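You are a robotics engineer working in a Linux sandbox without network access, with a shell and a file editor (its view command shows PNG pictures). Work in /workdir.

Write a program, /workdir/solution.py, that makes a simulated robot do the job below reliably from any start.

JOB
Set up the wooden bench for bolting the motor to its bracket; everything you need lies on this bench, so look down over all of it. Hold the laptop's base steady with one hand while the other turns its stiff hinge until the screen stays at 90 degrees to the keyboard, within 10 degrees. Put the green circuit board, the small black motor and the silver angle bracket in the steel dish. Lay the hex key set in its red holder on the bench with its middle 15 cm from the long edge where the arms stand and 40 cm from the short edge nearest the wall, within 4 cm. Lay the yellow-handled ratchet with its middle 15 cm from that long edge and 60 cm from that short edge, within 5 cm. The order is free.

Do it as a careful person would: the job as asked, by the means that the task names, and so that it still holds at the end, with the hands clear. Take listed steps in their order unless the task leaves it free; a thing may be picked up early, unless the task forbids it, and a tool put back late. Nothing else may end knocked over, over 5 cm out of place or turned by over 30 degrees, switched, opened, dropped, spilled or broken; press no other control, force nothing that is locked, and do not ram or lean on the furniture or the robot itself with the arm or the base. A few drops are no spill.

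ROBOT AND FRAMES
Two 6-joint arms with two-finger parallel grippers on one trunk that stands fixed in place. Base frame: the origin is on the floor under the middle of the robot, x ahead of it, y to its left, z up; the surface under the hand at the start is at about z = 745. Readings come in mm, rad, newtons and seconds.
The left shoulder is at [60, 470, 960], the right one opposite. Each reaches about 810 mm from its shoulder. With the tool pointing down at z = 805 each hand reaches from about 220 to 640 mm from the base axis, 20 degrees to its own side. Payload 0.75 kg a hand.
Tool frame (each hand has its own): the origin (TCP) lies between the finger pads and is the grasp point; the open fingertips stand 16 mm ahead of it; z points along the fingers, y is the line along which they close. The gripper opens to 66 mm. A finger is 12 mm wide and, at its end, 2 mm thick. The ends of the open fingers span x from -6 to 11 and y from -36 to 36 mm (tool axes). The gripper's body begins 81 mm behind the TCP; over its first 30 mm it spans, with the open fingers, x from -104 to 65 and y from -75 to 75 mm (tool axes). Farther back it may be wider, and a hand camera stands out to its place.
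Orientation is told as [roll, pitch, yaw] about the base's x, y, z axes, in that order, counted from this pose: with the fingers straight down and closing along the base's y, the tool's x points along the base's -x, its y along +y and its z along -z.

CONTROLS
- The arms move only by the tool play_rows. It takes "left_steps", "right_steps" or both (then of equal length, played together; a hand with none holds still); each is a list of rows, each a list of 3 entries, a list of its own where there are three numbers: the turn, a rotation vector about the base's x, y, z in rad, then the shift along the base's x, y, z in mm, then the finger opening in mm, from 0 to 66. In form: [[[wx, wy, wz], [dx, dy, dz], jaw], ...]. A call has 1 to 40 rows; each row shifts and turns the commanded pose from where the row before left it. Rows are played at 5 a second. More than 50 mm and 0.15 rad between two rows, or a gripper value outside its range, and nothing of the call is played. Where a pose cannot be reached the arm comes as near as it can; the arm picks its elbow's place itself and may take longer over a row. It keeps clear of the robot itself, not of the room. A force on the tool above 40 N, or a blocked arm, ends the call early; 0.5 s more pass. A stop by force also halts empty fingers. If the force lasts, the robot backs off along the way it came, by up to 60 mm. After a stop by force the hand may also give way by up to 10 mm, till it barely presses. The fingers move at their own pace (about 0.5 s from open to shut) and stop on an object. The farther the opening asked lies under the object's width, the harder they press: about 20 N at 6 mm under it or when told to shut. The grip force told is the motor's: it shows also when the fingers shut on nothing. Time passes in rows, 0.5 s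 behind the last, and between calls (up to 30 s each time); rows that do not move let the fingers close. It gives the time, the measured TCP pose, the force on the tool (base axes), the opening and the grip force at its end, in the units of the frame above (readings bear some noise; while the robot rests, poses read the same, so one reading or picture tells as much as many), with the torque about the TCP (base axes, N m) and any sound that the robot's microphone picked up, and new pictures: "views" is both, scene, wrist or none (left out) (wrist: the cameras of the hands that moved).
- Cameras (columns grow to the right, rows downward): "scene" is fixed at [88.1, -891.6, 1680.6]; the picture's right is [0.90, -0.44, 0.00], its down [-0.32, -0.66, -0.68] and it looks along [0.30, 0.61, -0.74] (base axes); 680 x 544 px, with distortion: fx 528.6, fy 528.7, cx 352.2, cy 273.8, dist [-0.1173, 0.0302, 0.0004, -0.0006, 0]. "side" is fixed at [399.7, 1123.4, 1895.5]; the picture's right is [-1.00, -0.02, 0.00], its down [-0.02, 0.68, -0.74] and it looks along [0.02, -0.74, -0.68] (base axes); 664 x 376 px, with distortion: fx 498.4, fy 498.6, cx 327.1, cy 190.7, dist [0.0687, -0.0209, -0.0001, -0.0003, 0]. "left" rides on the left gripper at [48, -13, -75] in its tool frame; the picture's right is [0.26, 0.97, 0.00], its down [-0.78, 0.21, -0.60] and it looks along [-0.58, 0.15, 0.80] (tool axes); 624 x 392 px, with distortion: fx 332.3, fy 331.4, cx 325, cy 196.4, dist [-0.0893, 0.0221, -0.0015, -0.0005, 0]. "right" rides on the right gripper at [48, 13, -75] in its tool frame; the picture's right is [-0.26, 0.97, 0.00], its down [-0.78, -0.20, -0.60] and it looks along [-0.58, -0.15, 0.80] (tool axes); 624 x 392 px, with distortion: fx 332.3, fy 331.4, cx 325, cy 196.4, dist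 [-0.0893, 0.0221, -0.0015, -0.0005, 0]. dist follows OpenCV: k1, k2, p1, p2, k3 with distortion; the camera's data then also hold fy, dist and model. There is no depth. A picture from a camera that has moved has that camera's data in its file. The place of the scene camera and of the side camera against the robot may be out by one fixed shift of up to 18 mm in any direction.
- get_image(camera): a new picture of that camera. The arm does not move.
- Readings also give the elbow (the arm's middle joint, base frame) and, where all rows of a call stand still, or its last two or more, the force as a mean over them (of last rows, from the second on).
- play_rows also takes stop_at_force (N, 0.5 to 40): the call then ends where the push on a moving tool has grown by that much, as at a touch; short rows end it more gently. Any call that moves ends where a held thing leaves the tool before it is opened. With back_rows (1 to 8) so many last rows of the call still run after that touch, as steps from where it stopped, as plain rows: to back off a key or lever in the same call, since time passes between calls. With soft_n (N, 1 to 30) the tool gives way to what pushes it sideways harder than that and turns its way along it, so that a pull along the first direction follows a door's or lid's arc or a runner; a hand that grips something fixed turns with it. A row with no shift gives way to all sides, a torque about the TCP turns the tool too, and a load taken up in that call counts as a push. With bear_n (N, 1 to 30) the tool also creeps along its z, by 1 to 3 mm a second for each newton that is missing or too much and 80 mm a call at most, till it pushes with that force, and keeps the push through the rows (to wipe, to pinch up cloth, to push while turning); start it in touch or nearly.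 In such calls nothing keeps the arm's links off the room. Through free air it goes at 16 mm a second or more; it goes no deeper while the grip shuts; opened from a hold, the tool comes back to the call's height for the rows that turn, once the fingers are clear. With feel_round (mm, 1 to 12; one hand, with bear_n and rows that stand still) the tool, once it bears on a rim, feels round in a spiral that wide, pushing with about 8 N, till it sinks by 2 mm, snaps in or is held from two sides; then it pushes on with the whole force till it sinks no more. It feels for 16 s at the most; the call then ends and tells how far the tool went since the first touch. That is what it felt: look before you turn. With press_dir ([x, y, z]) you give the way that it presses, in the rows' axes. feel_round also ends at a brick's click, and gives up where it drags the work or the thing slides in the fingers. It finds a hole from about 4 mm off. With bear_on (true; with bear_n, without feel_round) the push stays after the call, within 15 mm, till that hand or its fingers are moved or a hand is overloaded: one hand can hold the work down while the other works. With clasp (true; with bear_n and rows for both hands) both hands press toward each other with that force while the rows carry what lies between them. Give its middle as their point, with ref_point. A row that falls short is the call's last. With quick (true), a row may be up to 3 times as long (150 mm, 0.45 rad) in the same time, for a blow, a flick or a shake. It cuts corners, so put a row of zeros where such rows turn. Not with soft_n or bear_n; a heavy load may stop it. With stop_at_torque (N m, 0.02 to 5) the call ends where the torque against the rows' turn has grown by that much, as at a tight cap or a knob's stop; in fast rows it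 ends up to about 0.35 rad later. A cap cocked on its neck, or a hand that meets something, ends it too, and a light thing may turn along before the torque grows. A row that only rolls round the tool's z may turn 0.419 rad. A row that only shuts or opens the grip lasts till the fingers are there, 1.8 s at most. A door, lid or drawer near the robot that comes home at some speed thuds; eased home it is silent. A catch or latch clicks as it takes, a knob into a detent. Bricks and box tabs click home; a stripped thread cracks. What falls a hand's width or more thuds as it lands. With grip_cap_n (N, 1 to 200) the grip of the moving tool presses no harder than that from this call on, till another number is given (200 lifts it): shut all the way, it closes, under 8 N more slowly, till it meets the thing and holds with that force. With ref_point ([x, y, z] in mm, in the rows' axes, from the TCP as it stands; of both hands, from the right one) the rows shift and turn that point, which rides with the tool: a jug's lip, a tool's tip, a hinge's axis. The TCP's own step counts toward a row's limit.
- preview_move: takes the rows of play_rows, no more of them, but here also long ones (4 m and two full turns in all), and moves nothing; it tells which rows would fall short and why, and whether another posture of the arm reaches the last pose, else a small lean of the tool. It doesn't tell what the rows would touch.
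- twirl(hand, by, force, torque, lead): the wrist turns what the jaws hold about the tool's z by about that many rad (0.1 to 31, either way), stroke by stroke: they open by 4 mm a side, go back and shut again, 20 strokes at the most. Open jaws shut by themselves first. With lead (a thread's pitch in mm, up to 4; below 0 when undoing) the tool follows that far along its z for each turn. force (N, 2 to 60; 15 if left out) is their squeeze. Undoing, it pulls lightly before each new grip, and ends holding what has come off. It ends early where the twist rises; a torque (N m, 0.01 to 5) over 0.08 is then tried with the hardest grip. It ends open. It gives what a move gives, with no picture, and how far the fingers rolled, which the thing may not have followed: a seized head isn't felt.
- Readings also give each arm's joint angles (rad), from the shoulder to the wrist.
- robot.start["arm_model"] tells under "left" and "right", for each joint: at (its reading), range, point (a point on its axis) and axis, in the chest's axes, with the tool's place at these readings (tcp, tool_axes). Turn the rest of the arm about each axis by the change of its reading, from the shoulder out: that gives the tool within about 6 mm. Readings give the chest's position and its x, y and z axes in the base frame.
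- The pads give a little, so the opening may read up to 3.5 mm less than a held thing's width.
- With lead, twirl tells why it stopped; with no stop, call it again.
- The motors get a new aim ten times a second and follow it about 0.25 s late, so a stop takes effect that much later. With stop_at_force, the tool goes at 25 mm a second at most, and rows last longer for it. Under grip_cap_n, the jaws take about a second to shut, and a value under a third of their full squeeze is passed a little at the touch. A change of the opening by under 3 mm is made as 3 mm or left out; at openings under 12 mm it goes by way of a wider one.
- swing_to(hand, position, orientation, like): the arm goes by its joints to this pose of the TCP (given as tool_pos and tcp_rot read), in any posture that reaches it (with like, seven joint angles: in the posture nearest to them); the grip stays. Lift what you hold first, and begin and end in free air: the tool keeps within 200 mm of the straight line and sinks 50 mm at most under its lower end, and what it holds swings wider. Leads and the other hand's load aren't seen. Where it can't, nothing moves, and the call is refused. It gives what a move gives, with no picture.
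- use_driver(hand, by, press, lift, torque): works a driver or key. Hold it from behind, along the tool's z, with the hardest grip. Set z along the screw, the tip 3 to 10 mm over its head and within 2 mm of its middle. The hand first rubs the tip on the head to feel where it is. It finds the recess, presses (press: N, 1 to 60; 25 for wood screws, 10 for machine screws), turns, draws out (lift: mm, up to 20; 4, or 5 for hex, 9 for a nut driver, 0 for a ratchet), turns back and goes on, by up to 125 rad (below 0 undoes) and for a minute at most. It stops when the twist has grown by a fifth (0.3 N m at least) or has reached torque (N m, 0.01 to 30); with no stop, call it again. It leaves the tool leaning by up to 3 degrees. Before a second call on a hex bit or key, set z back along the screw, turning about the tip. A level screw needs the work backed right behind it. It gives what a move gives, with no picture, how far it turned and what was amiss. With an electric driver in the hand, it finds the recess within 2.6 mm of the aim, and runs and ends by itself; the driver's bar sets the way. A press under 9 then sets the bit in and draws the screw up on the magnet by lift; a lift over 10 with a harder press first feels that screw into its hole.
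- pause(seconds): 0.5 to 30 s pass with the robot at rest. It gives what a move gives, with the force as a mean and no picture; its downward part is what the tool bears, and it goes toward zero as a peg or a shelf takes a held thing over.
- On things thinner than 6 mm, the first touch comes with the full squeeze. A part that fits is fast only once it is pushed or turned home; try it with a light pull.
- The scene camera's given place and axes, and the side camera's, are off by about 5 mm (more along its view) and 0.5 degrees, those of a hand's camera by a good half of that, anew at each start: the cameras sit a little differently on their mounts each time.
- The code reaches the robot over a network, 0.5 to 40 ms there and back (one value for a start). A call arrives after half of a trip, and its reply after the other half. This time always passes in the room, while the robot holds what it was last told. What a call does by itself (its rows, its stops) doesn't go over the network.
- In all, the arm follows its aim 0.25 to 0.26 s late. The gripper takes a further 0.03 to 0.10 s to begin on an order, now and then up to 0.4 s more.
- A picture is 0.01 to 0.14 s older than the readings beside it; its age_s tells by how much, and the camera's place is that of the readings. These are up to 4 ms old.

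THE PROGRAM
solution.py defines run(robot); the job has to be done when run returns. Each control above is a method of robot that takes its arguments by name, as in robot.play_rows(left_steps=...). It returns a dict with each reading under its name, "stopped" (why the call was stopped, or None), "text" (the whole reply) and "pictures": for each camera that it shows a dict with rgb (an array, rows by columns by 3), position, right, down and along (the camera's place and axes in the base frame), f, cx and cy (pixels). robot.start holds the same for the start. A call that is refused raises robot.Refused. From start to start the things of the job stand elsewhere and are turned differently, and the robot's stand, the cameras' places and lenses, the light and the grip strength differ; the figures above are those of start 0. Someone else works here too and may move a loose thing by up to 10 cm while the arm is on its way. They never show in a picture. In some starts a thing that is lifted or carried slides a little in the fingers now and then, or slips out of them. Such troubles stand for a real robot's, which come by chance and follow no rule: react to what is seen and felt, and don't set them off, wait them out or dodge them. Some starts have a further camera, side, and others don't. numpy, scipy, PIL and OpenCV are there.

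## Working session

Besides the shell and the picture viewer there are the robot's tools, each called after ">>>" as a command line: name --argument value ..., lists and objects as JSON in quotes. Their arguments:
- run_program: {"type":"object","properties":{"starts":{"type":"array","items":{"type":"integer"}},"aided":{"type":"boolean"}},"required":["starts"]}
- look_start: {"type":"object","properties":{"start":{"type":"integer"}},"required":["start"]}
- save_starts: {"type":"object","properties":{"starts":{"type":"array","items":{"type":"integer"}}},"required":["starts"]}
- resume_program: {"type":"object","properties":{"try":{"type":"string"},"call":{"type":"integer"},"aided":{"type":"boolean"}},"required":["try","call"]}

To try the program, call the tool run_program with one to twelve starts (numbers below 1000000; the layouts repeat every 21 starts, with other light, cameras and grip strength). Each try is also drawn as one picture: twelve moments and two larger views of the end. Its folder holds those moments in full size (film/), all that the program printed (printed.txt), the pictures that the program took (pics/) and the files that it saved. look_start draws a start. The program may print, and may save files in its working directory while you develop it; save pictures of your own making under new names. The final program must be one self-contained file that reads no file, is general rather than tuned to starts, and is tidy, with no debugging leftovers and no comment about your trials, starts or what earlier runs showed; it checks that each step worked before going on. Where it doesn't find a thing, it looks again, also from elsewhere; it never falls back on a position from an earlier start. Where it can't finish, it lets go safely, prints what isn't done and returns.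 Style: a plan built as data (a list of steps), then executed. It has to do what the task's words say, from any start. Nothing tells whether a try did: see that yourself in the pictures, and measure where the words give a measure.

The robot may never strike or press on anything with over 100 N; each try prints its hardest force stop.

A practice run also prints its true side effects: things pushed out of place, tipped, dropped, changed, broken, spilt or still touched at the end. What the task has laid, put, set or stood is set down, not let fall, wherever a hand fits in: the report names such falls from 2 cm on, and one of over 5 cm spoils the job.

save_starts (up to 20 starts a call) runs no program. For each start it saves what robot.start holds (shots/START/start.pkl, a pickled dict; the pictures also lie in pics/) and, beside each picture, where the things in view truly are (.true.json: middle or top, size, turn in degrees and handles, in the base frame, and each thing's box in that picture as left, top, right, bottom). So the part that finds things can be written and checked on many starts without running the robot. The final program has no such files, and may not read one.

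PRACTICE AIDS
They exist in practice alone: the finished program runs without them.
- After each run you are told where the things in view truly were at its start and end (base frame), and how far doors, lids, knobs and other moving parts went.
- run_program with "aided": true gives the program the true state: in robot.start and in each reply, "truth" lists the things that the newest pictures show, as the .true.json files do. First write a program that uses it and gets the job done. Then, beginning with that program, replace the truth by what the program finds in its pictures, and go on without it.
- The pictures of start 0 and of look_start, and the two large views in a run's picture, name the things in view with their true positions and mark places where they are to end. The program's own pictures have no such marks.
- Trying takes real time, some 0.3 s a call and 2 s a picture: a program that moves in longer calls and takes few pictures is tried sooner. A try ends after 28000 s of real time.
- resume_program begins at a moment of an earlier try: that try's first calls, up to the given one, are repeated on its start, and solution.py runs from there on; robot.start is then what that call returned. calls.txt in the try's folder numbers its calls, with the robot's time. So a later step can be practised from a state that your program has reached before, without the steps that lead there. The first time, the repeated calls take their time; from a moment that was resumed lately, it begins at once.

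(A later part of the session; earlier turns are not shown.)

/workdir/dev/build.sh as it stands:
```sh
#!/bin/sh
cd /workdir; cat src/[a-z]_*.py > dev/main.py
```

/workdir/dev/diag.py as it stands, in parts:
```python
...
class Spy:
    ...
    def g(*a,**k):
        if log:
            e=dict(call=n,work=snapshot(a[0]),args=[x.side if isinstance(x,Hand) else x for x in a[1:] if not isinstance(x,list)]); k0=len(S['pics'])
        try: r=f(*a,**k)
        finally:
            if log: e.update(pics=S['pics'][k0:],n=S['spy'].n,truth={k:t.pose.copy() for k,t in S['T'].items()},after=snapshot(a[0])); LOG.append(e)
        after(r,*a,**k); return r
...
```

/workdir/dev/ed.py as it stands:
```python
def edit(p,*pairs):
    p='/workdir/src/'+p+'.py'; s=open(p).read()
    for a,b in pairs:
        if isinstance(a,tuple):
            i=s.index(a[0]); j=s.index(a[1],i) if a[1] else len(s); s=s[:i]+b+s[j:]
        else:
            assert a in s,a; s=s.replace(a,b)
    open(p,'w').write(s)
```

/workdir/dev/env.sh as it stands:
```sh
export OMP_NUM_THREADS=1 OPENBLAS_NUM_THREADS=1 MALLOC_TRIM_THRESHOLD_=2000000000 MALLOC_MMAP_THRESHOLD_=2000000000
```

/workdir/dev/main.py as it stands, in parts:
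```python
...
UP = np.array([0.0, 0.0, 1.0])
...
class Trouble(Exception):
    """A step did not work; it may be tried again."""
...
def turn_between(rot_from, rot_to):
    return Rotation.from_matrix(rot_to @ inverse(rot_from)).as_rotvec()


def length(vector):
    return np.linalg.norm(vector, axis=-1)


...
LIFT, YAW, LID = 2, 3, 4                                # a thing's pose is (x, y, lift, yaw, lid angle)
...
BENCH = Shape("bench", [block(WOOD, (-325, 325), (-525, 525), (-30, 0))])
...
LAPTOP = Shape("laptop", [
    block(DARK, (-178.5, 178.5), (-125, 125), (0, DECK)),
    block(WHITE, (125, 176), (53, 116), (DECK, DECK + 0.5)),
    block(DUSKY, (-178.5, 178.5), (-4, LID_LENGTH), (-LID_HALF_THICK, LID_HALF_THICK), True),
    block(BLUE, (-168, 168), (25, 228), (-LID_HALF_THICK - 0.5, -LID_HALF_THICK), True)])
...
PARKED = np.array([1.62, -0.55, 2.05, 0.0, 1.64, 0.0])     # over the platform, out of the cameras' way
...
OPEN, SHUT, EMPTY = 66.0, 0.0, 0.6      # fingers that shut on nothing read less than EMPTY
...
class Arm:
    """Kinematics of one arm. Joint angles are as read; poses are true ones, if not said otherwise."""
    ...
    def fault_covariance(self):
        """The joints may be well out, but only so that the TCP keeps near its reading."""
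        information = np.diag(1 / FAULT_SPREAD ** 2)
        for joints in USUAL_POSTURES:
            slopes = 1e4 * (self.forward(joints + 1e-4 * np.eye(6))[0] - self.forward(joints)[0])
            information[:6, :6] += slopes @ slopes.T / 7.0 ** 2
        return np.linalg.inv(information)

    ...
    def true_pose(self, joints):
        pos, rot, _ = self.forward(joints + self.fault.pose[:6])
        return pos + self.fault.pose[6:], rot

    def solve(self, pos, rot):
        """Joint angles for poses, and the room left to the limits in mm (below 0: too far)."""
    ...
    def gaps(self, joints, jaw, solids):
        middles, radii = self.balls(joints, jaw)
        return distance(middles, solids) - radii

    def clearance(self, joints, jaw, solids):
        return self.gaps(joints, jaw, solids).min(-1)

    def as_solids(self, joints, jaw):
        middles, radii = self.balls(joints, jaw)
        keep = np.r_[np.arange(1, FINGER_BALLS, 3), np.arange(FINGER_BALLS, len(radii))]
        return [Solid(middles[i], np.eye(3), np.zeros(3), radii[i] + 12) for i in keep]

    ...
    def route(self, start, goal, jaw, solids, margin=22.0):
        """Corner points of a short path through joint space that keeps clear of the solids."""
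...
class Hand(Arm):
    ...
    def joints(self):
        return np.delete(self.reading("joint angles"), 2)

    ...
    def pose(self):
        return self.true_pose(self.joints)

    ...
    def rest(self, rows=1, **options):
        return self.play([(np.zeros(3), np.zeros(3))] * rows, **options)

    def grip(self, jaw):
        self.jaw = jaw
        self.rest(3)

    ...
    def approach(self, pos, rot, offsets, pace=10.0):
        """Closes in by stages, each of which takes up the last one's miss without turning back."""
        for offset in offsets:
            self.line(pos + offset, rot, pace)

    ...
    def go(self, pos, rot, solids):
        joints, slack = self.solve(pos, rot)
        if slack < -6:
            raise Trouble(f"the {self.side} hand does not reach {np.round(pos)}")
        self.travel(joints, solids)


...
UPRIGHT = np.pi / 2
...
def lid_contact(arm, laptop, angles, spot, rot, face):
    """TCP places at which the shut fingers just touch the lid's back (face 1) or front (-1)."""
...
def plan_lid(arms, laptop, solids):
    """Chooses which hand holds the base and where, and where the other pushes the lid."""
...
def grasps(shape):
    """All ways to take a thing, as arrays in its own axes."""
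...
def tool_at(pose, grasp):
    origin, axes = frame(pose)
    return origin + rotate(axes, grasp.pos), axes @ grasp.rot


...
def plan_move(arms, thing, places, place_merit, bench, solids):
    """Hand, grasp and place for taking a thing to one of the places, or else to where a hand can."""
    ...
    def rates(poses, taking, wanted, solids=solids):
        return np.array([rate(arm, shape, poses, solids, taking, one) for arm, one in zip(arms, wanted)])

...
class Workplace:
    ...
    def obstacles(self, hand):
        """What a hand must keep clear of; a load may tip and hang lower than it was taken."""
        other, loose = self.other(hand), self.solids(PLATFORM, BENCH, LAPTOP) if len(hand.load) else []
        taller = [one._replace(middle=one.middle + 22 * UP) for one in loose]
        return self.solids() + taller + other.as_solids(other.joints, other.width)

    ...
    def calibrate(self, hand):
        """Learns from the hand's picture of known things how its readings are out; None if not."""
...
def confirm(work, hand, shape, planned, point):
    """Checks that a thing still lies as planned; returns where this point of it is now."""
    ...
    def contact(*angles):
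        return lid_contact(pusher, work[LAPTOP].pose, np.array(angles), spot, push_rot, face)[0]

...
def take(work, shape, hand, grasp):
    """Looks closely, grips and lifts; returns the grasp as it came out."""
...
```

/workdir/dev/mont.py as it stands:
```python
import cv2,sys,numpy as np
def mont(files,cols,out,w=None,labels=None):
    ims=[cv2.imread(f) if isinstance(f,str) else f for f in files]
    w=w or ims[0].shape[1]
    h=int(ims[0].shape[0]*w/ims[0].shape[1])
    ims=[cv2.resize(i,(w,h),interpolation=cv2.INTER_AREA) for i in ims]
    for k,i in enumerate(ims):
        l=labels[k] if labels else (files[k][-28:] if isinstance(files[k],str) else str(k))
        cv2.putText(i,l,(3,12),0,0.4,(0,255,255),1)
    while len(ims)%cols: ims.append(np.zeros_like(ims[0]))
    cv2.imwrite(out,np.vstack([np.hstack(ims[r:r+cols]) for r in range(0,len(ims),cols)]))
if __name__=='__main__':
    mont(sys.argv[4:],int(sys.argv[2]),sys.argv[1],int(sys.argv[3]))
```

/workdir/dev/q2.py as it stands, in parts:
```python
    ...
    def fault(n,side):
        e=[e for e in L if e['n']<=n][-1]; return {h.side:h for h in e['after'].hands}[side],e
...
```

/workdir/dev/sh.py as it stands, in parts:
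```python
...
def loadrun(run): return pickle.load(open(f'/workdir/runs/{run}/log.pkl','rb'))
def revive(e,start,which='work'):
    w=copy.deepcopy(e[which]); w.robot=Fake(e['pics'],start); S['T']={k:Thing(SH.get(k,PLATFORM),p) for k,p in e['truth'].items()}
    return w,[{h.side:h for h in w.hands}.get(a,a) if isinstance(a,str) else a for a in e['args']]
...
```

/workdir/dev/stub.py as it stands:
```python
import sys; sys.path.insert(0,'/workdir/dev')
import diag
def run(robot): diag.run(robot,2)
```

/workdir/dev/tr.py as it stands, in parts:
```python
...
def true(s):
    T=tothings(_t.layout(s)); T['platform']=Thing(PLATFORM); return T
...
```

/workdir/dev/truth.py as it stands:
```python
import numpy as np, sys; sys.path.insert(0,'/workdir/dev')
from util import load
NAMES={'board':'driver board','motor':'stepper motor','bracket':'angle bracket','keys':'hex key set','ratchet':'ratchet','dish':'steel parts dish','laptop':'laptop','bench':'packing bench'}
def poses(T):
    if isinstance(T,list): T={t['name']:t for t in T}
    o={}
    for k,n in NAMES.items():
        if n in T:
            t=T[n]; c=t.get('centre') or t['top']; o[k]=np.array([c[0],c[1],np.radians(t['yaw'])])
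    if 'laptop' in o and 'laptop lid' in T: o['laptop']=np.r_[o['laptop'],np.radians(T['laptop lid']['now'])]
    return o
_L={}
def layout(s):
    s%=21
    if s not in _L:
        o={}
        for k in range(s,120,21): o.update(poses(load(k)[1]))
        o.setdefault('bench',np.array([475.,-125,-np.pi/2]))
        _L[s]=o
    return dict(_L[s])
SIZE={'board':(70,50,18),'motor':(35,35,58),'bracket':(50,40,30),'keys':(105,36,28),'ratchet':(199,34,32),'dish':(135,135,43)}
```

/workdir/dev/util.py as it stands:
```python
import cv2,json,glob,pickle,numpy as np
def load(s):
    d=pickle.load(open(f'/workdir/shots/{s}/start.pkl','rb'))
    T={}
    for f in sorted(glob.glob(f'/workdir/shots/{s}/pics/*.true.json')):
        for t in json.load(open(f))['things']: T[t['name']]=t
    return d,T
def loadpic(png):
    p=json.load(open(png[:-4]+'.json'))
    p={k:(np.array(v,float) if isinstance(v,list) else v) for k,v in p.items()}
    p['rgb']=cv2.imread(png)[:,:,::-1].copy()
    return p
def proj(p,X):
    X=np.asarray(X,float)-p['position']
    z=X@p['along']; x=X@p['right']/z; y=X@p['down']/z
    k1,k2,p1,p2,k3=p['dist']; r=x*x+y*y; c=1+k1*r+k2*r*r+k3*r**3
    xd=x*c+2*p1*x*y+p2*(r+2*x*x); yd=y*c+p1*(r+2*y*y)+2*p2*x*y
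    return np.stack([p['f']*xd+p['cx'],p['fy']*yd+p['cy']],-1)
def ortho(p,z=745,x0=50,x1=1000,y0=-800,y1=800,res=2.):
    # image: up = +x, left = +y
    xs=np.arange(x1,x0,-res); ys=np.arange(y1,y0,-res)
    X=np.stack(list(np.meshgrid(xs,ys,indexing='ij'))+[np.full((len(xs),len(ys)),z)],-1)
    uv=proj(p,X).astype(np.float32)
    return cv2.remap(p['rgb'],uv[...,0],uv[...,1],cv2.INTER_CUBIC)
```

View /workdir/runs/034_start326/film.png

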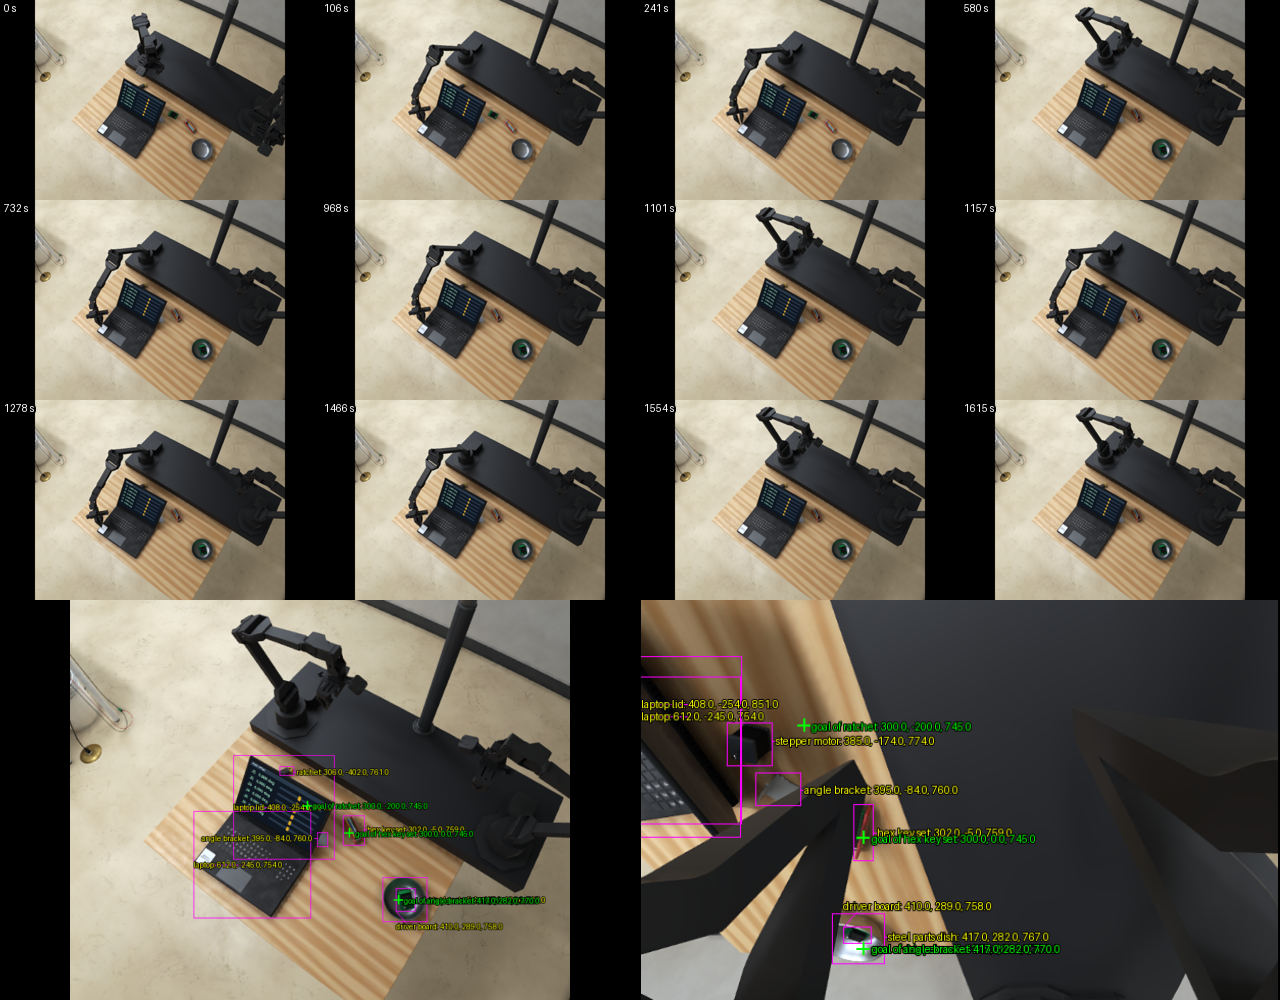

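```bash
cd /workdir && cat src/e_lid.py
```

```text
# ------------------------------------------------------------------ planning the laptop

UPRIGHT = np.pi / 2
BENCH_TOP = solid((-500, -1500, 0), (1500, 1500, BENCH_Z))
# Bare places on the base, clear of the keys, the touchpad and the power button, and how clear.
BARE_DECK = np.array([(u, v, min(178 - abs(u), v - 23, 125 - v))
                      for u, v in grid((-164, -145, -105, 112, 145, 164), (36, 55, 85, 110))]
                     + [(164, -95, 5), (150, -95, 5)])


def lid_solid(laptop, angle):
    return solid((-LAPTOP_HALF[0], -4, -LID_HALF_THICK), (LAPTOP_HALF[0], LID_LENGTH, LID_HALF_THICK),
                 *lid_frame(laptop, angle))


def base_solid(laptop):
    return solid((*-LAPTOP_HALF, 0), (*LAPTOP_HALF, DECK), *frame(laptop))


def lid_contact(arm, laptop, angles, spot, rot, face):
    """TCP places at which the shut fingers just touch the lid's back (face 1) or front (-1)."""
    hinge, axes = lid_frame(laptop, angles)
    pos = hinge + rotate(axes, spot) - FINGERTIP * rot[..., 2]
    fingers = arm.tool_balls(SHUT)[:FINGER_BALLS]
    local = ((pos - hinge)[..., None, :] + fingers[:, :3] @ inverse(rot)) @ axes
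    beside = np.hypot((np.abs(local[..., 0]) - LAPTOP_HALF[0]).clip(0),
                      (local[..., 1] - LID_LENGTH).clip(0))
    depth = np.sqrt((fingers[:, 3] ** 2 - beside ** 2).clip(0)) + LID_HALF_THICK - face * local[..., 2]
    back_off = np.where(beside < fingers[:, 3], depth, 0).max(-1)
    return pos + face * back_off[..., None] * axes[..., 2], back_off


def hold_options(arm, laptop, sweep, solids):
    """Ways (merit, pos, rot, joints) to press on the palm rest, clear of the turning lid."""
    spot, lean, toward, spin = grid(range(len(BARE_DECK)), rad([0, 20, 35, 44, 50, 55, 59, 62]),
                                    rad([0, 12, -12, 25, -25, 40, -40, 60, -60]), rad([0, 40, -40, 90, -90])).T
    origin, axes = frame(laptop)
    place, inset = BARE_DECK[spot.astype(int), :2], BARE_DECK[spot.astype(int), 2]
    tip = origin + np.c_[place, np.full(len(place), DECK + 2)] @ axes.T
    rot = leaning(lean, heading(tip - arm.shoulder) + toward, spin)
    pos = tip - FINGERTIP * rot[..., 2]
    joints, slack = arm.solve(pos[:, None] + np.outer([-8, 0, 50], UP), rot[:, None])
    merit = 0.5 * slack.min(1).clip(max=25) + 0.8 * inset.clip(max=30) - 12 * lean - 2 * np.abs(spin)
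    ok = slack.min(1) > 2
    gap = arm.clearance(joints[ok, 1:], SHUT, solids + [lid_solid(laptop, a) for a in sweep]).min(1)
    palm = arm.gaps(joints[ok, 1], SHUT, [base_solid(laptop), BENCH_TOP])[:, FINGER_BALLS:].min(1)
    gap = np.minimum(gap, palm + 12)
    merit[~ok] = -np.inf
    merit[ok] += np.where(gap > 0, gap.clip(max=35), -np.inf)
    return [(merit[i], pos[i], rot[i], joints[i, 1]) for i in best_first(merit, 60)]


def push_options(arm, laptop, sweep, face, solids):
    """Ways (merit, spot, rot, joints) to push the lid through the sweep near its top edge."""
    along, lean, toward, spin = grid(np.linspace(-155, 155, 7), rad([0, 20, 35, 50, 65, 80]),
                                     rad(np.arange(-90, 91, 22.5)), rad([0, 90, -90, 165])).T
    spot = np.c_[along, np.full(len(along), LID_LENGTH - 30), np.zeros(len(along))]
    hinge, axes = lid_frame(laptop, np.mean(sweep))
    rot = leaning(lean, heading(hinge + spot @ axes.T - arm.shoulder) + toward, spin)
    angles = np.r_[sweep[0] + face * 0.16, sweep]
    pos, back_off = lid_contact(arm, laptop, angles, spot[:, None], rot[:, None], face)
    joints, slack = arm.solve(pos, rot[:, None])
    merit = 0.5 * slack.min(1).clip(max=25) - 0.7 * back_off[:, 1:].max(1) - 2 * np.abs(spin)
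    merit -= 0.25 * (np.abs(along) - 110).clip(0)
    ok = (slack.min(1) > 2) & (back_off[:, 1:].max(1) < 28)
    gap = arm.clearance(joints[ok], SHUT, solids + [base_solid(laptop), BENCH_TOP]).min(1)
    for k, angle in enumerate(np.r_[sweep[0], sweep]):
        gaps = arm.gaps(joints[ok, k], SHUT, [lid_solid(laptop, angle)])
        gap = np.minimum(gap, gaps[:, FINGER_BALLS if k else 0:].min(1) + 8)
    merit[~ok] = -np.inf
    merit[ok] += np.where(gap > 8, gap.clip(max=35), -np.inf)
    return [(merit[i], spot[i], rot[i], joints[i]) for i in best_first(merit, 120)]


def plan_lid(arms, laptop, solids):
    """Chooses which hand holds the base and where, and where the other pushes the lid."""
    face = 1 if laptop[LID] > UPRIGHT else -1
    sweep = np.linspace(laptop[LID], UPRIGHT - face * rad(3), 5)
    best, best_merit = None, -np.inf
    for holder, pusher in (arms, arms[::-1]):
        pushes = push_options(pusher, laptop, sweep, face, solids)
        if not pushes:
            continue
        push_merit = np.array([push[0] for push in pushes])
        middles, radii = pusher.balls(np.array([push[3] for push in pushes]), SHUT)
        for merit, pos, rot, joints in hold_options(holder, laptop, sweep, solids):
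            if merit + push_merit[0] + 30 <= best_merit:
                break
            gap = (distance(middles, holder.as_solids(joints, SHUT)) - radii).min((1, 2))
            total = merit + push_merit + np.where(gap > 5, gap.clip(max=30), -np.inf)
            if total.max() > best_merit:
                _, spot, push_rot, _ = pushes[total.argmax()]
                best, best_merit = (holder, pos, rot, pusher, spot, push_rot, face), total.max()
    if best is None:
        raise Stuck("no way to reach the laptop with both hands")
    return best


def plan_slide(arms, thing, spots, shift, solids):
    """Hand and tool pose for sliding a thing by a level push of the fingertips at one of the spots."""
    if min(thing.slid(share * shift).gap_to(solids) for share in (0.25, 0.5, 0.75, 1)) < 12:
        raise Stuck(f"something lies in the way of the {thing.shape.name}")
    lean, toward, spin, spot = grid(rad([0, 10, 20, 28, 35, 44, 50, 55]), rad(range(-80, 81, 20)),
                                    rad(range(-90, 91, 45)), range(len(spots))).T
    way, tip = shift / length(shift), spots[spot.astype(int)] + 7 * UP
    stations = np.array([50 * UP - 22 * way, -22 * way, 0 * way, shift + 5 * way])
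    options = []
    for arm in arms:
        rot = leaning(lean, heading(tip - arm.shoulder) + toward, spin)
        digs_in = (rot[..., 2] @ way).clip(0)       # fingers that point ahead bend down under the push
        pos = tip - FINGERTIP * rot[..., 2] + np.outer(14 * digs_in, UP)
        joints, slack = arm.solve(pos[:, None] + stations, rot[:, None])
        before = arm.gaps(joints[:, :3], SHUT, thing.solids())
        after = arm.gaps(joints[:, 3], SHUT, thing.slid(shift).solids())
        gap = np.min([before[:, :2].min((1, 2)) + 15,
                      np.minimum(before[:, 2], after)[:, FINGER_BALLS:].min(1),
                      arm.gaps(joints[:, 1], SHUT, [BENCH_TOP])[:, FINGER_BALLS:].min(1) + 15,
                      arm.clearance(joints, SHUT, solids).min(1)], 0)
        merit = np.minimum(gap, 2 * slack.min(1)).clip(max=35)
        merit = np.where(merit > 5, merit - 14 * lean - 25 * digs_in - 2 * np.abs(spin) - 4 * spot, -np.inf)
        options += [(merit[i], arm, pos[i], rot[i]) for i in best_first(merit, 1)]
    if not options:
        raise Stuck(f"no way to reach the side of the {thing.shape.name}")
    return max(options, key=itemgetter(0))[1:]
```

```bash
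cd /workdir/dev && . ./env.sh && cat ../src/a_base.py | sed -n 15,122p && cat > q5.py <<'E'
from sh import *
np.set_printoptions(suppress=True,precision=2,linewidth=200)
L,C,st=loadrun('034_start326')
e=[e for e in L if e['n']==12][-1]
w,(h,)=revive(e,st,'after')
w.hands[0].readings.update(C[14][2])
print([c[0] for c in C[9:17]])
laptop,solids=w[LAPTOP].pose,w.solids(LAPTOP,BENCH)
holder,pos,rot,pusher,spot,prot,face=plan_lid(w.hands,laptop,solids)
print(holder.side,pos,spot,prot[:,2],holder.pose[0])
p=lid_contact(pusher,laptop,np.array([laptop[LID]+face*.16]),spot,prot,face)[0][0]
j,s=pusher.solve(p,prot); ob=w.obstacles(pusher)
print(p,j,s,pusher.joints)
print('clear',pusher.clearance(np.array([pusher.joints,j]),66,ob),pusher.clearance(np.array([pusher.joints,j]),0,ob),pusher.width)
for jaw in (66,0):
    for t in np.linspace(0,1,21):
        q=pusher.joints+(j-pusher.joints)*t; g=pusher.gaps(q,jaw,ob); print(jaw,round(t,2),pusher.true_pose(q)[0],round(g.min()),g.argmin())
    try: print(pusher.route(pusher.joints,j,jaw,ob))
    except Trouble as t: print(t)
E
python q5.py
```

```text
from scipy.sparse.csgraph import dijkstra
from scipy.spatial import ConvexHull
from scipy.spatial.transform import Rotation

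BENCH_Z = 745.0
UP = np.array([0.0, 0.0, 1.0])
TOOL_DOWN = np.diag([-1.0, 1.0, -1.0])
rad = np.radians


class Trouble(Exception):
    """A step did not work; it may be tried again."""


class Stuck(Trouble):
    """A step cannot be done as things lie; other steps may clear the way."""


class Stopped(Trouble):
    """A move was ended early."""


class Slipped(Trouble):
    """A held thing has left the fingers."""


# ------------------------------------------------------------------ geometry

def turn(vector):
    """Rotation matrices of rotation vectors, in any array shape."""
    vector = np.asarray(vector, float)
    return Rotation.from_rotvec(vector.reshape(-1, 3)).as_matrix().reshape(vector.shape + (3,))


def about(axis, angle):
    """Rotation matrices about the x (0), y (1) or z (2) axis."""
    angle = np.asarray(angle, float)
    i, j = (axis + 1) % 3, (axis + 2) % 3
    out = np.zeros(angle.shape + (3, 3))
    out[..., axis, axis] = 1
    out[..., i, i] = out[..., j, j] = np.cos(angle)
    out[..., j, i] = np.sin(angle)
    out[..., i, j] = -out[..., j, i]
    return out


def inverse(rot):
    return np.swapaxes(rot, -1, -2)


def rotate(rot, vector):
    return (rot @ np.asarray(vector, float)[..., None])[..., 0]


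def turn_between(rot_from, rot_to):
    return Rotation.from_matrix(rot_to @ inverse(rot_from)).as_rotvec()


def length(vector):
    return np.linalg.norm(vector, axis=-1)


def heading(vector):
    return np.arctan2(vector[..., 1], vector[..., 0])


def wrap(angle, period=2 * np.pi):
    return (angle + period / 2) % period - period / 2


def grid(*axes):
    """All combinations of the values, one combination to a row."""
    return np.array(list(product(*axes)), float).reshape(-1, len(axes))


def best_first(merit, count):
    order = np.argsort(-merit)[:count]
    return order[np.isfinite(merit[order])]


def leaning(lean, toward, spin):
    """Tool axes that point down, lean toward a heading and are spun about the fingers."""
    return about(2, toward) @ about(1, -np.asarray(lean)) @ about(2, spin) @ TOOL_DOWN


# An obstacle: a box whose faces are moved out, and whose edges are rounded, by `pad`.
Solid = namedtuple("Solid", "middle axes half pad")


def solid(low, high, origin=np.zeros(3), axes=np.eye(3), pad=0.0):
    low, high = np.array(low, float), np.array(high, float)
    return Solid(origin + axes @ (low + high) / 2, axes, (high - low) / 2, pad)


def distance(points, solids, far=120.0):
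    """Distance of each point from the nearest solid, below zero inside one and at most `far`."""
    flat = np.ascontiguousarray(points.reshape(-1, 3).T, np.float32)
    nearest = np.full(flat.shape[1], far, np.float32)
    for middle, axes, half, pad in solids:
        near = np.arange(flat.shape[1])
        for k, extent in sorted(enumerate(np.abs(axes) @ half + pad + far), reverse=True):
            near = near[np.abs(flat[k, near] - middle[k]) < extent]
        out = np.abs(axes.T @ (flat[:, near] - middle[:, None])) - half[:, None]
        gap = np.minimum(out.max(0), 0) + np.sqrt((out.clip(0) ** 2).sum(0)) - pad
        nearest[near] = np.minimum(nearest[near], gap)
    return nearest.reshape(points.shape[:-1])


['play_rows', 'get_image', 'get_image', 'play_rows', 'play_rows', 'play_rows', 'play_rows', 'play_rows']
right [ 663.16 -396.82  776.28] [-103.33  210.      0.  ] [ 0.78 -0.6  -0.17] [ 668.98 -396.84  780.21]
[ 305.09 -146.73  897.02] [ 1.39  0.85  1.39 -2.02  0.82 -2.44] 51.20422394078821 [ 1.64 -0.56  2.05 -0.02  1.64  0.02]
clear [60.   13.23] [60.   27.08] 65.9
66 0.0 [  47.59  271.65 1073.67] 60 78
66 0.05 [  68.84  248.76 1070.53] 60 78
66 0.1 [  90.43  226.3  1067.92] 60 78
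66 0.15 [ 112.05  204.15 1065.78] 60 78
66 0.2 [ 133.42  182.21 1064.01] 60 78
66 0.25 [ 154.25  160.36 1062.44] 60 78
66 0.3 [ 174.31  138.5  1060.87] 60 78
66 0.35 [ 193.36  116.57 1059.08] 60 78
66 0.4 [ 211.22   94.52 1056.79] 60 78
66 0.45 [ 227.74   72.33 1053.75] 60 78
66 0.5 [ 242.78   50.02 1049.64] 60 78
66 0.55 [ 256.25   27.66 1044.18] 60 78
66 0.6 [ 268.09    5.35 1037.1 ] 60 78
66 0.65 [ 278.26  -16.77 1028.11] 60 78
66 0.7 [ 286.77  -38.51 1016.98] 60 78
66 0.75 [ 293.62  -59.66 1003.51] 44 0
66 0.8 [298.85 -79.95 987.53] 28 0
66 0.85 [302.54 -99.1  968.92] 23 0
66 0.9 [ 304.74 -116.82  947.63] 23 27
66 0.95 [ 305.56 -132.8   923.64] 3 27
66 1.0 [ 305.09 -146.73  897.02] 13 27
no clear way for the left hand
0 0.0 [  47.59  271.65 1073.67] 60 78
0 0.05 [  68.84  248.76 1070.53] 60 78
0 0.1 [  90.43  226.3  1067.92] 60 78
0 0.15 [ 112.05  204.15 1065.78] 60 78
0 0.2 [ 133.42  182.21 1064.01] 60 78
0 0.25 [ 154.25  160.36 1062.44] 60 78
0 0.3 [ 174.31  138.5  1060.87] 60 78
0 0.35 [ 193.36  116.57 1059.08] 60 78
0 0.4 [ 211.22   94.52 1056.79] 60 78
0 0.45 [ 227.74   72.33 1053.75] 60 78
0 0.5 [ 242.78   50.02 1049.64] 60 78
0 0.55 [ 256.25   27.66 1044.18] 60 78
0 0.6 [ 268.09    5.35 1037.1 ] 60 78
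0 0.65 [ 278.26  -16.77 1028.11] 60 78
0 0.7 [ 286.77  -38.51 1016.98] 60 78
0 0.75 [ 293.62  -59.66 1003.51] 51 0
0 0.8 [298.85 -79.95 987.53] 33 0
0 0.85 [302.54 -99.1  968.92] 17 0
0 0.9 [ 304.74 -116.82  947.63] 5 27
0 0.95 [ 305.56 -132.8   923.64] 19 27
0 1.0 [ 305.09 -146.73  897.02] 27 59
[array([ 1.64, -0.56,  2.05, -0.02,  1.64,  0.02]), array([ 1.43,  0.64,  1.63, -2.02,  0.86, -2.41]), array([ 1.39,  0.85,  1.39, -2.02,  0.82, -2.44])]
```

```bash
cd /workdir/dev && cat dry.py; cat tr.py | head -60; grep -h "!!" ../runs/0[23]*/log.txt | sed 's/^\[[^]]*\] !! //' | grep -v "^\[" | sed 's/^[^:]*: //; s/[0-9]\+/N/g; s/left\|right/S/' | sort | uniq -c | sort -rn | head -40
```

```text
"""dry.py [-p] layouts... : kinematic dry run, the truth standing in for the pictures"""
from tr import *
import main,time
LOG=[]
class Robot:
    class Refused(Exception): pass
    def __init__(s,T):
        s.T=T; s.A={k:Arm(k) for k in('left','right')}; s.q={k:PARKED.copy() for k in s.A}; s.w={k:66. for k in s.A}; s.held={}; s.rows=0; s.start=s.read(); s.paths=[]
    def read(s):
        d={'stopped':None}
        for k,a in s.A.items():
            p,R,_=a.forward(s.q[k]); d.update({f'{k}_tool_pos':p,f'{k}_tcp_rot':Rotation.from_matrix(R@TOOL_DOWN).as_euler('xyz'),f'{k}_joint angles':np.insert(s.q[k],2,0),f'{k}_grip_width':s.w[k]})
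        return d
    def play_rows(s,**k):
        side='left' if 'left_steps' in k else 'right'; a=s.A[side]; p,R,_=a.forward(s.q[side]); P=[p]; rows=k[side+'_steps']; s.rows+=len(rows)
        for w,d,jaw in rows:
            assert length(np.array(d))<=50 and length(np.array(w))<=0.15
            p=p+d; R=turn(w)@R; P.append(p)
        if 'bear_n' in k: p=p-8*UP
        s.q[side]=a.solve(p,R)[0]; moved=length(P[-1]-P[0])>0
        if side in s.held:
            t,lp,lR=s.held[side]; o=p+R@lp; t.pose[:3]=o-BENCH_Z*UP; t.pose[YAW]=heading((R@lR)[:,0])
            if length(np.diff(P,axis=0)).sum()>70: s.paths.append((t,np.array(P)))
            if jaw>0: del s.held[side]; t.pose[LIFT]=0 if length(t.pose[:2]-s.T['dish'].pose[:2])>60 else t.pose[LIFT]; s.w[side]=jaw
        else:
            s.w[side]=jaw
            if jaw==0 and not moved and 'bear_n' not in k:
                for t in s.T.values():
                    o,ax=frame(t.pose)
                    if t.shape.grips and length(o+ax@t.shape.grips[0].point-p)<25: s.held[side]=(t,(o-p)@R,R.T@ax); s.w[side]=t.shape.grips[0].width
        return s.read()
main.JOINT_PLAY=JOINT_PLAY*0
class W(Workplace):
    def hand_view(s,*a): return None
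    def survey(s,n=3):
        s.park()
        for k,t in s.robot.T.items():
            if t.shape not in s: s.note(Thing(t.shape,t.pose))
    def calibrate(s,h): return 1
    def inspect(s,h,shape): s[shape].pose=next(t for t in s.robot.T.values() if t.shape is shape).pose.copy()
    def measure(s,shape):
        if getattr(s.robot,'pushed',0): s.robot.T['laptop'].pose[LID]=UPRIGHT
        s.inspect(0,shape); return s[shape].pose
main.Workplace=W; main.recognise=lambda v,e,*a:(1,e)
tr0=Hand.trace
def trace(h,c,pace,pressing=False,**o):
    if pressing and pace==8: h.robot.pushed=1
    p=h.pose[0]; tr0(h,c,pace,pressing,**o)
Hand.trace=trace
ps=main.plan_slide
def plan_slide(arms,thing,spots,shift,so):
    m=ps(arms,thing,spots,shift,so); t=next(t for t in arms[0].robot.T.values() if t.shape is thing.shape); arms[0].robot.slide=(t,shift)
    LOG.append(f'slid {thing.shape.name} {m[0].side} {length(shift):.0f} lean {np.degrees(np.arccos(-m[2][2,2])):.0f} {m[2][:,2].round(2)}'); return m
main.plan_slide=plan_slide
push0=Hand.push
def push(h,*a):
    push0(h,*a); t,sh=h.robot.slide; t.pose[:2]+=sh[:2]
Hand.push=push
pm=main.plan_move
def plan_move(*a):
    m=pm(*a); LOG.append(f"{a[1].shape.name.split()[-1][:3]}:{m[0].side[0].upper()}{np.degrees(np.arccos(-m[1].rot[2,2])):.0f}"); return m
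main.plan_move=plan_move
main.print=lambda s:(LOG[-1:]==['['+s.split(': ')[-1]+']'] or LOG.append('['+s.split(': ')[-1]+']'))
def perturb(T,rng):
    for _ in range(200):
        k=rng.choice(['board','motor','bracket','keys','ratchet','dish']); t=T[k]; old=t.pose.copy(); a=rng.uniform(0,7)
        t.pose[:2]+=rng.uniform(50,100)*np.array([np.cos(a),np.sin(a)]); t.pose[YAW]+=rng.normal(0,.3)
        so=[x for n,u in T.items() if n not in(k,'bench') for x in u.solids()]
        if room_for(t.shape,t.pose[None],T['bench'],so,20)[0]>-12: return k
        t.pose=old
def dry(s):
    T=true(s); LOG.clear(); t0=time.process_time()
    if s>=21: LOG.append('moved '+perturb(T,np.random.default_rng(s)))
    R=Robot(T); main.run(R)
    hz=[]
    for t,P in R.paths:
        P=np.vstack([np.linspace(a,b,4) for a,b in zip(P,P[1:])]); ds=length(np.diff(P,axis=0)); q=P[1:]*[1,1,0]+775*UP
        hz.append((P[:,2].max()-745,ds.sum(),(ds*(distance(q,[base_solid(T['laptop'].pose)]+T['platform'].solids())<20)).sum()))
    hz=np.array(hz).reshape(-1,3)
    print(s,*LOG,'| z',hz[:,0].round().astype(int),f'len {hz[:,1].sum():.0f} over {hz[:,2].sum():.0f} rows {R.rows} cpu {time.process_time()-t0:.0f}',flush=True)
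    return R
if __name__=='__main__':
    for s in map(int,sys.argv[1:]): dry(s)
import sys; sys.path.insert(0,'/workdir/dev')
from main import *
import truth as _t, pickle, glob
from util import load, loadpic
cv2.setNumThreads(1)
from mont import mont
np.set_printoptions(precision=1,suppress=True,linewidth=200,threshold=60)
SH={'board':BOARD,'motor':MOTOR,'bracket':BRACKET,'keys':HEX_KEYS,'ratchet':RATCHET,'dish':DISH,'laptop':LAPTOP,'bench':BENCH}
def tothings(P):
    return {k:Thing(SH[k],[p[0],p[1],0,p[2]+(np.pi/2 if k=='bench' else 0),p[3] if len(p)>3 else 0]) for k,p in P.items()}
def true(s):
    T=tothings(_t.layout(s)); T['platform']=Thing(PLATFORM); return T
def which(robot):
    T=_t.poses(robot.start['truth'])
    return min(range(21),key=lambda s:sum(length(_t.layout(s)[k][:2]-T[k][:2]) for k in T if k in _t.layout(s)))
def draw(v,things,k=1,blind=True):
    im=cv2.resize(v.picture['rgb'][:,:,::-1],None,fx=k,fy=k,interpolation=cv2.INTER_CUBIC)
    if blind:
        c=cv2.findContours(cv2.resize(v.blind,None,fx=k,fy=k,interpolation=0),cv2.RETR_LIST,cv2.CHAIN_APPROX_SIMPLE)[0]; cv2.drawContours(im,c,-1,(255,128,0),1)
    for o in outlines([v],things,things):
        for u,h in zip(o.pixels,o.hits()): cv2.circle(im,(int((u[0]+.5)*k),int((u[1]+.5)*k)),1 if k>1 else 0,(255,255,0) if h>.3 else (255,0,255),-1)
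    return im
def truth_of(l):
    T=true(l['layout'])
    for k,t in tothings(_t.poses(l['truth'])).items():
        if k!='laptop' or t.pose[4]: T[k]=t
    return T
def mkview(l,fault=None):
    A={s:Arm(s) for s in('left','right')}; c=l['cam']
    if c in A:
        if fault is not None: A[c].fault=fault
        p=l['read'][c][0]; v=View(l['pic'],p,A[c].plane(p),A[c].fault)
    else: v=View(l['pic'])
    for s,a in A.items(): v.cover(*a.balls(l['joints'][s],l['width'][s]))
    return v
     57 what the S hand held has slipped
     38 no clear way for the S hand
     20 the S hand was stopped: stopped in row N (left hand): the force on the tool passed its limit at N N (the readings are from after the stop); the commanded pose is now the measured one
     18 no way to reach the ratchet and its place
     16 something lies in the laptop's way
     16 no way to reach the angle bracket and its place
     14 no way to reach the motor and its place
     13 the motor lies otherwise than planned
     11 the angle bracket lies otherwise than planned
      9 the hand has not come to rest on the laptop's base
      9 the circuit board lies otherwise than planned
      8 the ratchet is not where it was
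      8 no way to reach the laptop with both hands
      7 the fingers have missed the circuit board: they are N mm apart
      7 the S hand was stopped: stopped in row N (left hand): the arm was blocked (hand on something outside); the commanded pose is now the measured one
      6 the angle bracket is not to be seen
      6 no way to reach the side of the laptop
      5 the S hand was stopped: stopped in row N (right hand): the force on the tool passed its limit at N N (the readings are from after the stop); the commanded pose is now the measured one
      4 the fingers have missed the ratchet: they are N mm apart
      4 the circuit board has to go in first
      3 turn the laptop's screen to N degrees
      3 the fingers have missed the hex key set: they are N mm apart
      3 put the angle bracket in the dish
      3 lay the ratchet at its place
      2 the ratchet lies otherwise than planned
      2 the motor is not where it was
      2 the motor is not to be seen in the dish
      2 the laptop is not where it was
      2 put the motor in the dish
      2 no way to reach the circuit board and its place
      1 the dish is not where it was
      1 the angle bracket is not to be seen in the dish
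      1 something lies where the motor is to go
      1 leave the laptop where it stood
```

```bash
cd /workdir && grep -H "no clear way\|something is where\|does not reach" runs/0[23]*/printed.txt | grep -v start326 | cut -c1-170 | head -40
```

```text
runs/020_start17/printed.txt:[62 272s] !! put the angle bracket in the dish: no clear way for the left hand
runs/032_start500004/printed.txt:put the motor in the dish: the left hand does not reach [ 342. -182.  774.]
runs/033_start321/printed.txt:[156 470s] !! put the circuit board in the dish: no clear way for the left hand
```

```bash
cd /workdir/dev && . ./env.sh && cat > mc.py <<'E'
"""mc.py JAW seeds... : routes of the lid step under random calibration errors"""
from tr import *
import time
def one(s,JAW):
    rng=np.random.default_rng(s); T=true(s%21); A=[Arm('left'),Arm('right')]
    for a in A: a.fault.pose=rng.multivariate_normal(np.zeros(9),a.fault_covariance())*0.7
    T['laptop'].pose+=rng.normal(0,1,5)*[3,3,0,.01,.03]
    lap=T['laptop'].pose
    so=[x for k,t in T.items() if k not in('laptop','bench') for x in t.solids()]
    try: holder,pos,rot,pusher,spot,prot,face=plan_lid(A,lap,so)
    except Stuck: return 'stuck'
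    al=lambda:[x for t in T.values() for x in t.solids()]
    ct=lambda a:lid_contact(pusher,T['laptop'].pose,np.array([a]),spot,prot,face)[0][0]
    out=[]
    def rt(n,a,q0,q1,jaw,ob):
        try: a.route(q0,q1,jaw,ob)
        except Trouble as t: out.append(f'{n}:{t}')
    qh=holder.solve(pos+50*UP,rot)[0]; q0=holder.solve(pos+rng.normal(0,3,3),rot)[0]
    rt('hold',holder,PARKED,qh,JAW,al()+pusher.as_solids(PARKED,66))
    rt('push',pusher,PARKED,pusher.solve(ct(lap[LID]+.16*face),prot)[0],JAW,al()+holder.as_solids(q0,0))
    T['laptop'].pose[LID]=UPRIGHT+rng.normal(0,.04)
    rt('back',pusher,pusher.solve(ct(UPRIGHT+.25*face)+rng.normal(0,4,3),prot)[0],PARKED,0,al()+holder.as_solids(q0,0))
    rt('hback',holder,holder.solve(pos+50*UP+rng.normal(0,4,3),rot)[0],PARKED,0,al()+pusher.as_solids(PARKED,0))
    return ' '.join(out)
if __name__=='__main__':
    t0=time.time()
    for s in range(int(sys.argv[2]),int(sys.argv[3])):
        r=one(s,float(sys.argv[1]))
        if r: print(s,s%21,r,flush=True)
    print('done',time.time()-t0)
E
(timeout 500 python mc.py 66 0 84 > mca.txt 2>&1 & timeout 500 python mc.py 0 0 84 > mcb.txt 2>&1; wait); cat mca.txt; echo; cat mcb.txt
```

```text
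17 17 stuck
38 17 stuck
59 17 stuck
80 17 stuck
done 377.6361138820648

17 17 stuck
38 17 stuck
59 17 stuck
80 17 stuck
done 340.26003098487854
```

```bash
cd /workdir/dev && . ./env.sh && head -16 ../src/a_base.py && python - <<'E'
from ed import edit
edit('a_base',("from contextlib import suppress","from contextlib import contextmanager, suppress"))
edit('d_arm',
("""        self.failures = []              # tool poses at which taking a thing has not worked
""","""        self.failures = []              # tool poses at which something has not worked
        self.chance = np.random.default_rng(0)

    @contextmanager
    def trying(self, pos, rot):
        \"\"\"Remembers this tool pose if what is done there ends in trouble.\"\"\"
        self.failures.append((pos, rot))
        yield
        self.failures.pop()

    def mistrust(self, pos, rot):
        \"\"\"For each of these tool poses, how much it is like those that have failed.\"\"\"
        return sum(15 * np.exp(-(length(pos - where) / 40) ** 2 - (length(turn_between(rot, how)) / 0.3) ** 2)
                   for where, how in self.failures)
"""),
("""        rng = np.random.default_rng(0)
        for count, stray in ((140, 90), (260, 200)):
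""","""        rng = self.chance
        for count, stray in ((140, 90), (260, 200), (260, 45)):
"""))
edit('f_moves',
(("def mistrust(arm, thing):","def plan_move("),""),
("""    take = rates(thing.pose[None], True, [-mistrust(arm, thing) for arm in arms])
""","""    take = rates(thing.pose[None], True, [-arm.mistrust(*tool_at(thing.pose, grasps(shape))) for arm in arms])
"""))
edit('e_lid',
("""    ok = slack.min(1) > 2
    gap = arm.clearance(joints[ok, 1:]""","""    merit -= arm.mistrust(pos, rot)
    ok = slack.min(1) > 2
    gap = arm.clearance(joints[ok, 1:]"""),
("""    merit -= 0.25 * (np.abs(along) - 110).clip(0)
""","""    merit -= 0.25 * (np.abs(along) - 110).clip(0) + arm.mistrust(pos[:, 0], rot)
"""))
edit('h_skills',
("""    hand.jaw = SHUT
    hand.go(pos - 22""","""    hand.grip(SHUT)
    hand.go(pos - 22"""),
(("    holder.jaw = pusher.jaw = SHUT\n","    work.calibrate(pusher)\n"),"""    for hand in work.hands:
        hand.grip(SHUT)
    with holder.trying(pos, rot):
        holder.go(pos + 50 * UP, rot, work.obstacles(holder))
        pos = confirm(work, holder, LAPTOP, laptop, pos)
        holder.approach(pos, rot, np.outer([28, 8], UP))
        holder.rest(10, bear_n=10, press_dir=[0, 0, -1], bear_on=True)
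        if length(holder.pose[0] - pos) > 22:
            raise Trouble("the hand has not come to rest on the laptop's base")
    ready = contact(laptop[LID] + face * 0.16)[0]
    with pusher.trying(ready, push_rot):
        pusher.go(ready, push_rot, work.obstacles(pusher))
"""),
("""    hand.failures.append(tool_at(thing.pose, grasp))
    grasp = take(work, shape, hand, grasp)
    hand.failures.pop()
""","""    with hand.trying(*tool_at(thing.pose, grasp)):
        grasp = take(work, shape, hand, grasp)
"""))
E
cd /workdir && sh dev/build.sh && diff dev/solution_030.py dev/main.py | tail -n +1 | grep -v "^---" | sed -n 1,200p; awk 'length>112' dev/main.py | wc -l
```

```text
"""Sets up the bench: laptop screen upright, parts in the dish, tools at their places.

Lengths are in mm and angles in rad, in the robot's base frame. Things are found by
fitting simple shapes to the pictures; every move is checked against those shapes.
"""
from collections import namedtuple
from contextlib import suppress
from functools import cache, cached_property, partial
from itertools import permutations, product
from operator import itemgetter

import cv2
import numpy as np
from scipy.linalg import block_diag
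from scipy.sparse.csgraph import dijkstra
from scipy.spatial import ConvexHull
7c7
< from contextlib import suppress
> from contextlib import contextmanager, suppress
483a484,488
>     def fork(self):
>         twin = Belief({})
>         twin.means, twin.covariance = dict(self.means), self.covariance.copy()
>         return twin
> 
537,538c542,543
<     def fit(self, views, things, among, reaches, least=0.0):
<         """Fits the poses to the edges; keeps them, and says so, if this share of the edges is met."""
>     def fit(self, views, things, among, reaches):
>         """Fits the poses to the edges, sought within each of these reaches in turn, and settles them."""
556,558d560
<         if least and sharpness(views, things, among) < least:
<             self.revert()
<             return False
561d562
<         return True
746c747,760
<         self.failures = []              # tool poses at which taking a thing has not worked
>         self.failures = []              # tool poses at which something has not worked
>         self.chance = np.random.default_rng(0)
> 
>     @contextmanager
>     def trying(self, pos, rot):
>         """Remembers this tool pose if what is done there ends in trouble."""
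>         self.failures.append((pos, rot))
>         yield
>         self.failures.pop()
> 
>     def mistrust(self, pos, rot):
>         """For each of these tool poses, how much it is like those that have failed."""
>         return sum(15 * np.exp(-(length(pos - where) / 40) ** 2 - (length(turn_between(rot, how)) / 0.3) ** 2)
>                    for where, how in self.failures)
835,836c849,850
<         rng = np.random.default_rng(0)
<         for count, stray in ((140, 90), (260, 200)):
>         rng = self.chance
>         for count, stray in ((140, 90), (260, 200), (260, 45)):
1048a1063
>     merit -= arm.mistrust(pos, rot)
1069c1084
<     merit -= 0.25 * (np.abs(along) - 110).clip(0)
>     merit -= 0.25 * (np.abs(along) - 110).clip(0) + arm.mistrust(pos[:, 0], rot)
1213c1228
<         spots = [-3, -6 * side, HEAT_SINK_TOP] - about(2, yaws) @ BRACKET_BALANCE
>         spots = [-3, -10 * side, HEAT_SINK_TOP] - about(2, yaws) @ BRACKET_BALANCE
1217,1223d1231
< def mistrust(arm, thing):
<     """For each grasp of the thing, how much it is like those that have failed this arm."""
<     pos, rot = tool_at(thing.pose, grasps(thing.shape))
<     return sum(15 * np.exp(-(length(pos - where) / 40) ** 2 - (length(turn_between(rot, how)) / 0.3) ** 2)
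<                for where, how in arm.failures)
< 
< 
1239c1247
<     take = rates(thing.pose[None], True, [-mistrust(arm, thing) for arm in arms])
>     take = rates(thing.pose[None], True, [-arm.mistrust(*tool_at(thing.pose, grasps(shape))) for arm in arms])
1373a1382,1387
>         def hits(belief):
>             belief.revert()
>             belief.align([view], known, known)
>             belief.fit([view], known, known, (12, 9, 7, 5, 4, 3))
>             return edge_hits([view], known, known)
> 
1375,1376c1389,1401
<         self.belief.align([view], known, known)
<         return view if self.belief.fit([view], known, known, (12, 9, 7, 5, 4, 3), 0.3) else None
>         refined, fresh = self.belief.fork(), self.belief.fork()
>         hand.fault.pose = np.zeros_like(hand.fault.pose)        # what was learned before may be wrong
>         fresh.admit(hand.fault, hand.fault_covariance())
>         refined_hits, fresh_hits = hits(refined), hits(fresh)
>         margin = 0.1 + 15 / len(fresh_hits)                     # few edges can meet by chance
>         if fresh_hits.mean() > max(0.5, refined_hits.mean() + margin):
>             self.belief = fresh
>         elif refined_hits.mean() > 0.3:
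>             self.belief = refined
>         else:
>             view = None
>         self.belief.revert()
>         return view
1558c1583
<     hand.jaw = SHUT
>     hand.grip(SHUT)
1624,1631c1649,1660
<     holder.jaw = pusher.jaw = SHUT
<     holder.go(pos + 50 * UP, rot, work.obstacles(holder))
<     pos = confirm(work, holder, LAPTOP, laptop, pos)
<     holder.approach(pos, rot, np.outer([28, 8], UP))
<     holder.rest(10, bear_n=10, press_dir=[0, 0, -1], bear_on=True)
<     if length(holder.pose[0] - pos) > 22:
<         raise Trouble("the hand has not come to rest on the laptop's base")
<     pusher.go(contact(laptop[LID] + face * 0.16)[0], push_rot, work.obstacles(pusher))
>     for hand in work.hands:
>         hand.grip(SHUT)
>     with holder.trying(pos, rot):
>         holder.go(pos + 50 * UP, rot, work.obstacles(holder))
>         pos = confirm(work, holder, LAPTOP, laptop, pos)
>         holder.approach(pos, rot, np.outer([28, 8], UP))
>         holder.rest(10, bear_n=10, press_dir=[0, 0, -1], bear_on=True)
>         if length(holder.pose[0] - pos) > 22:
>             raise Trouble("the hand has not come to rest on the laptop's base")
>     ready = contact(laptop[LID] + face * 0.16)[0]
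>     with pusher.trying(ready, push_rot):
>         pusher.go(ready, push_rot, work.obstacles(pusher))
1767,1769c1796,1797
<     hand.failures.append(tool_at(thing.pose, grasp))
<     grasp = take(work, shape, hand, grasp)
<     hand.failures.pop()
>     with hand.trying(*tool_at(thing.pose, grasp)):
>         grasp = take(work, shape, hand, grasp)
0
```

```bash
cd /workdir && for d in runs/03[012]_*; do ls $d/pics | grep -c side; done | tr '\n' ' '; echo; . dev/env.sh; cd dev; timeout 400 python dry.py 11 17 2>&1 | tail -5; sed 's/diag.run(robot,2)/diag.run(robot,2,scene_only=True)/' stub.py > ../solution.py
```

```text
18 20 18 20 18 18 18 18 20 20 36 38 18 22 18 18 20 22 18 20 18 20 18 20 20 18 20 20 20 34 18 20 20 20 18 18 
11 boa:L0 mot:R14 mot:L14 bra:R27 bra:L14 set:L0 rat:R14 | z [118  81 123  81 141  65  62] len 1783 over 0 rows 1061 cpu 24
17 boa:L14 bra:L0 slid laptop left 68 lean 35 [ 0.5  0.2 -0.8] slid laptop left 54 lean 20 [ 0.3  0.2 -0.9] boa:L0 mot:L27 bra:L0 set:L27 slid ratchet right 70 lean 44 [ 0.7  0.1 -0.7] rat:R27 | z [ 66  72 131 136 128  63  64] len 1647 over 0 rows 1215 cpu 43
```

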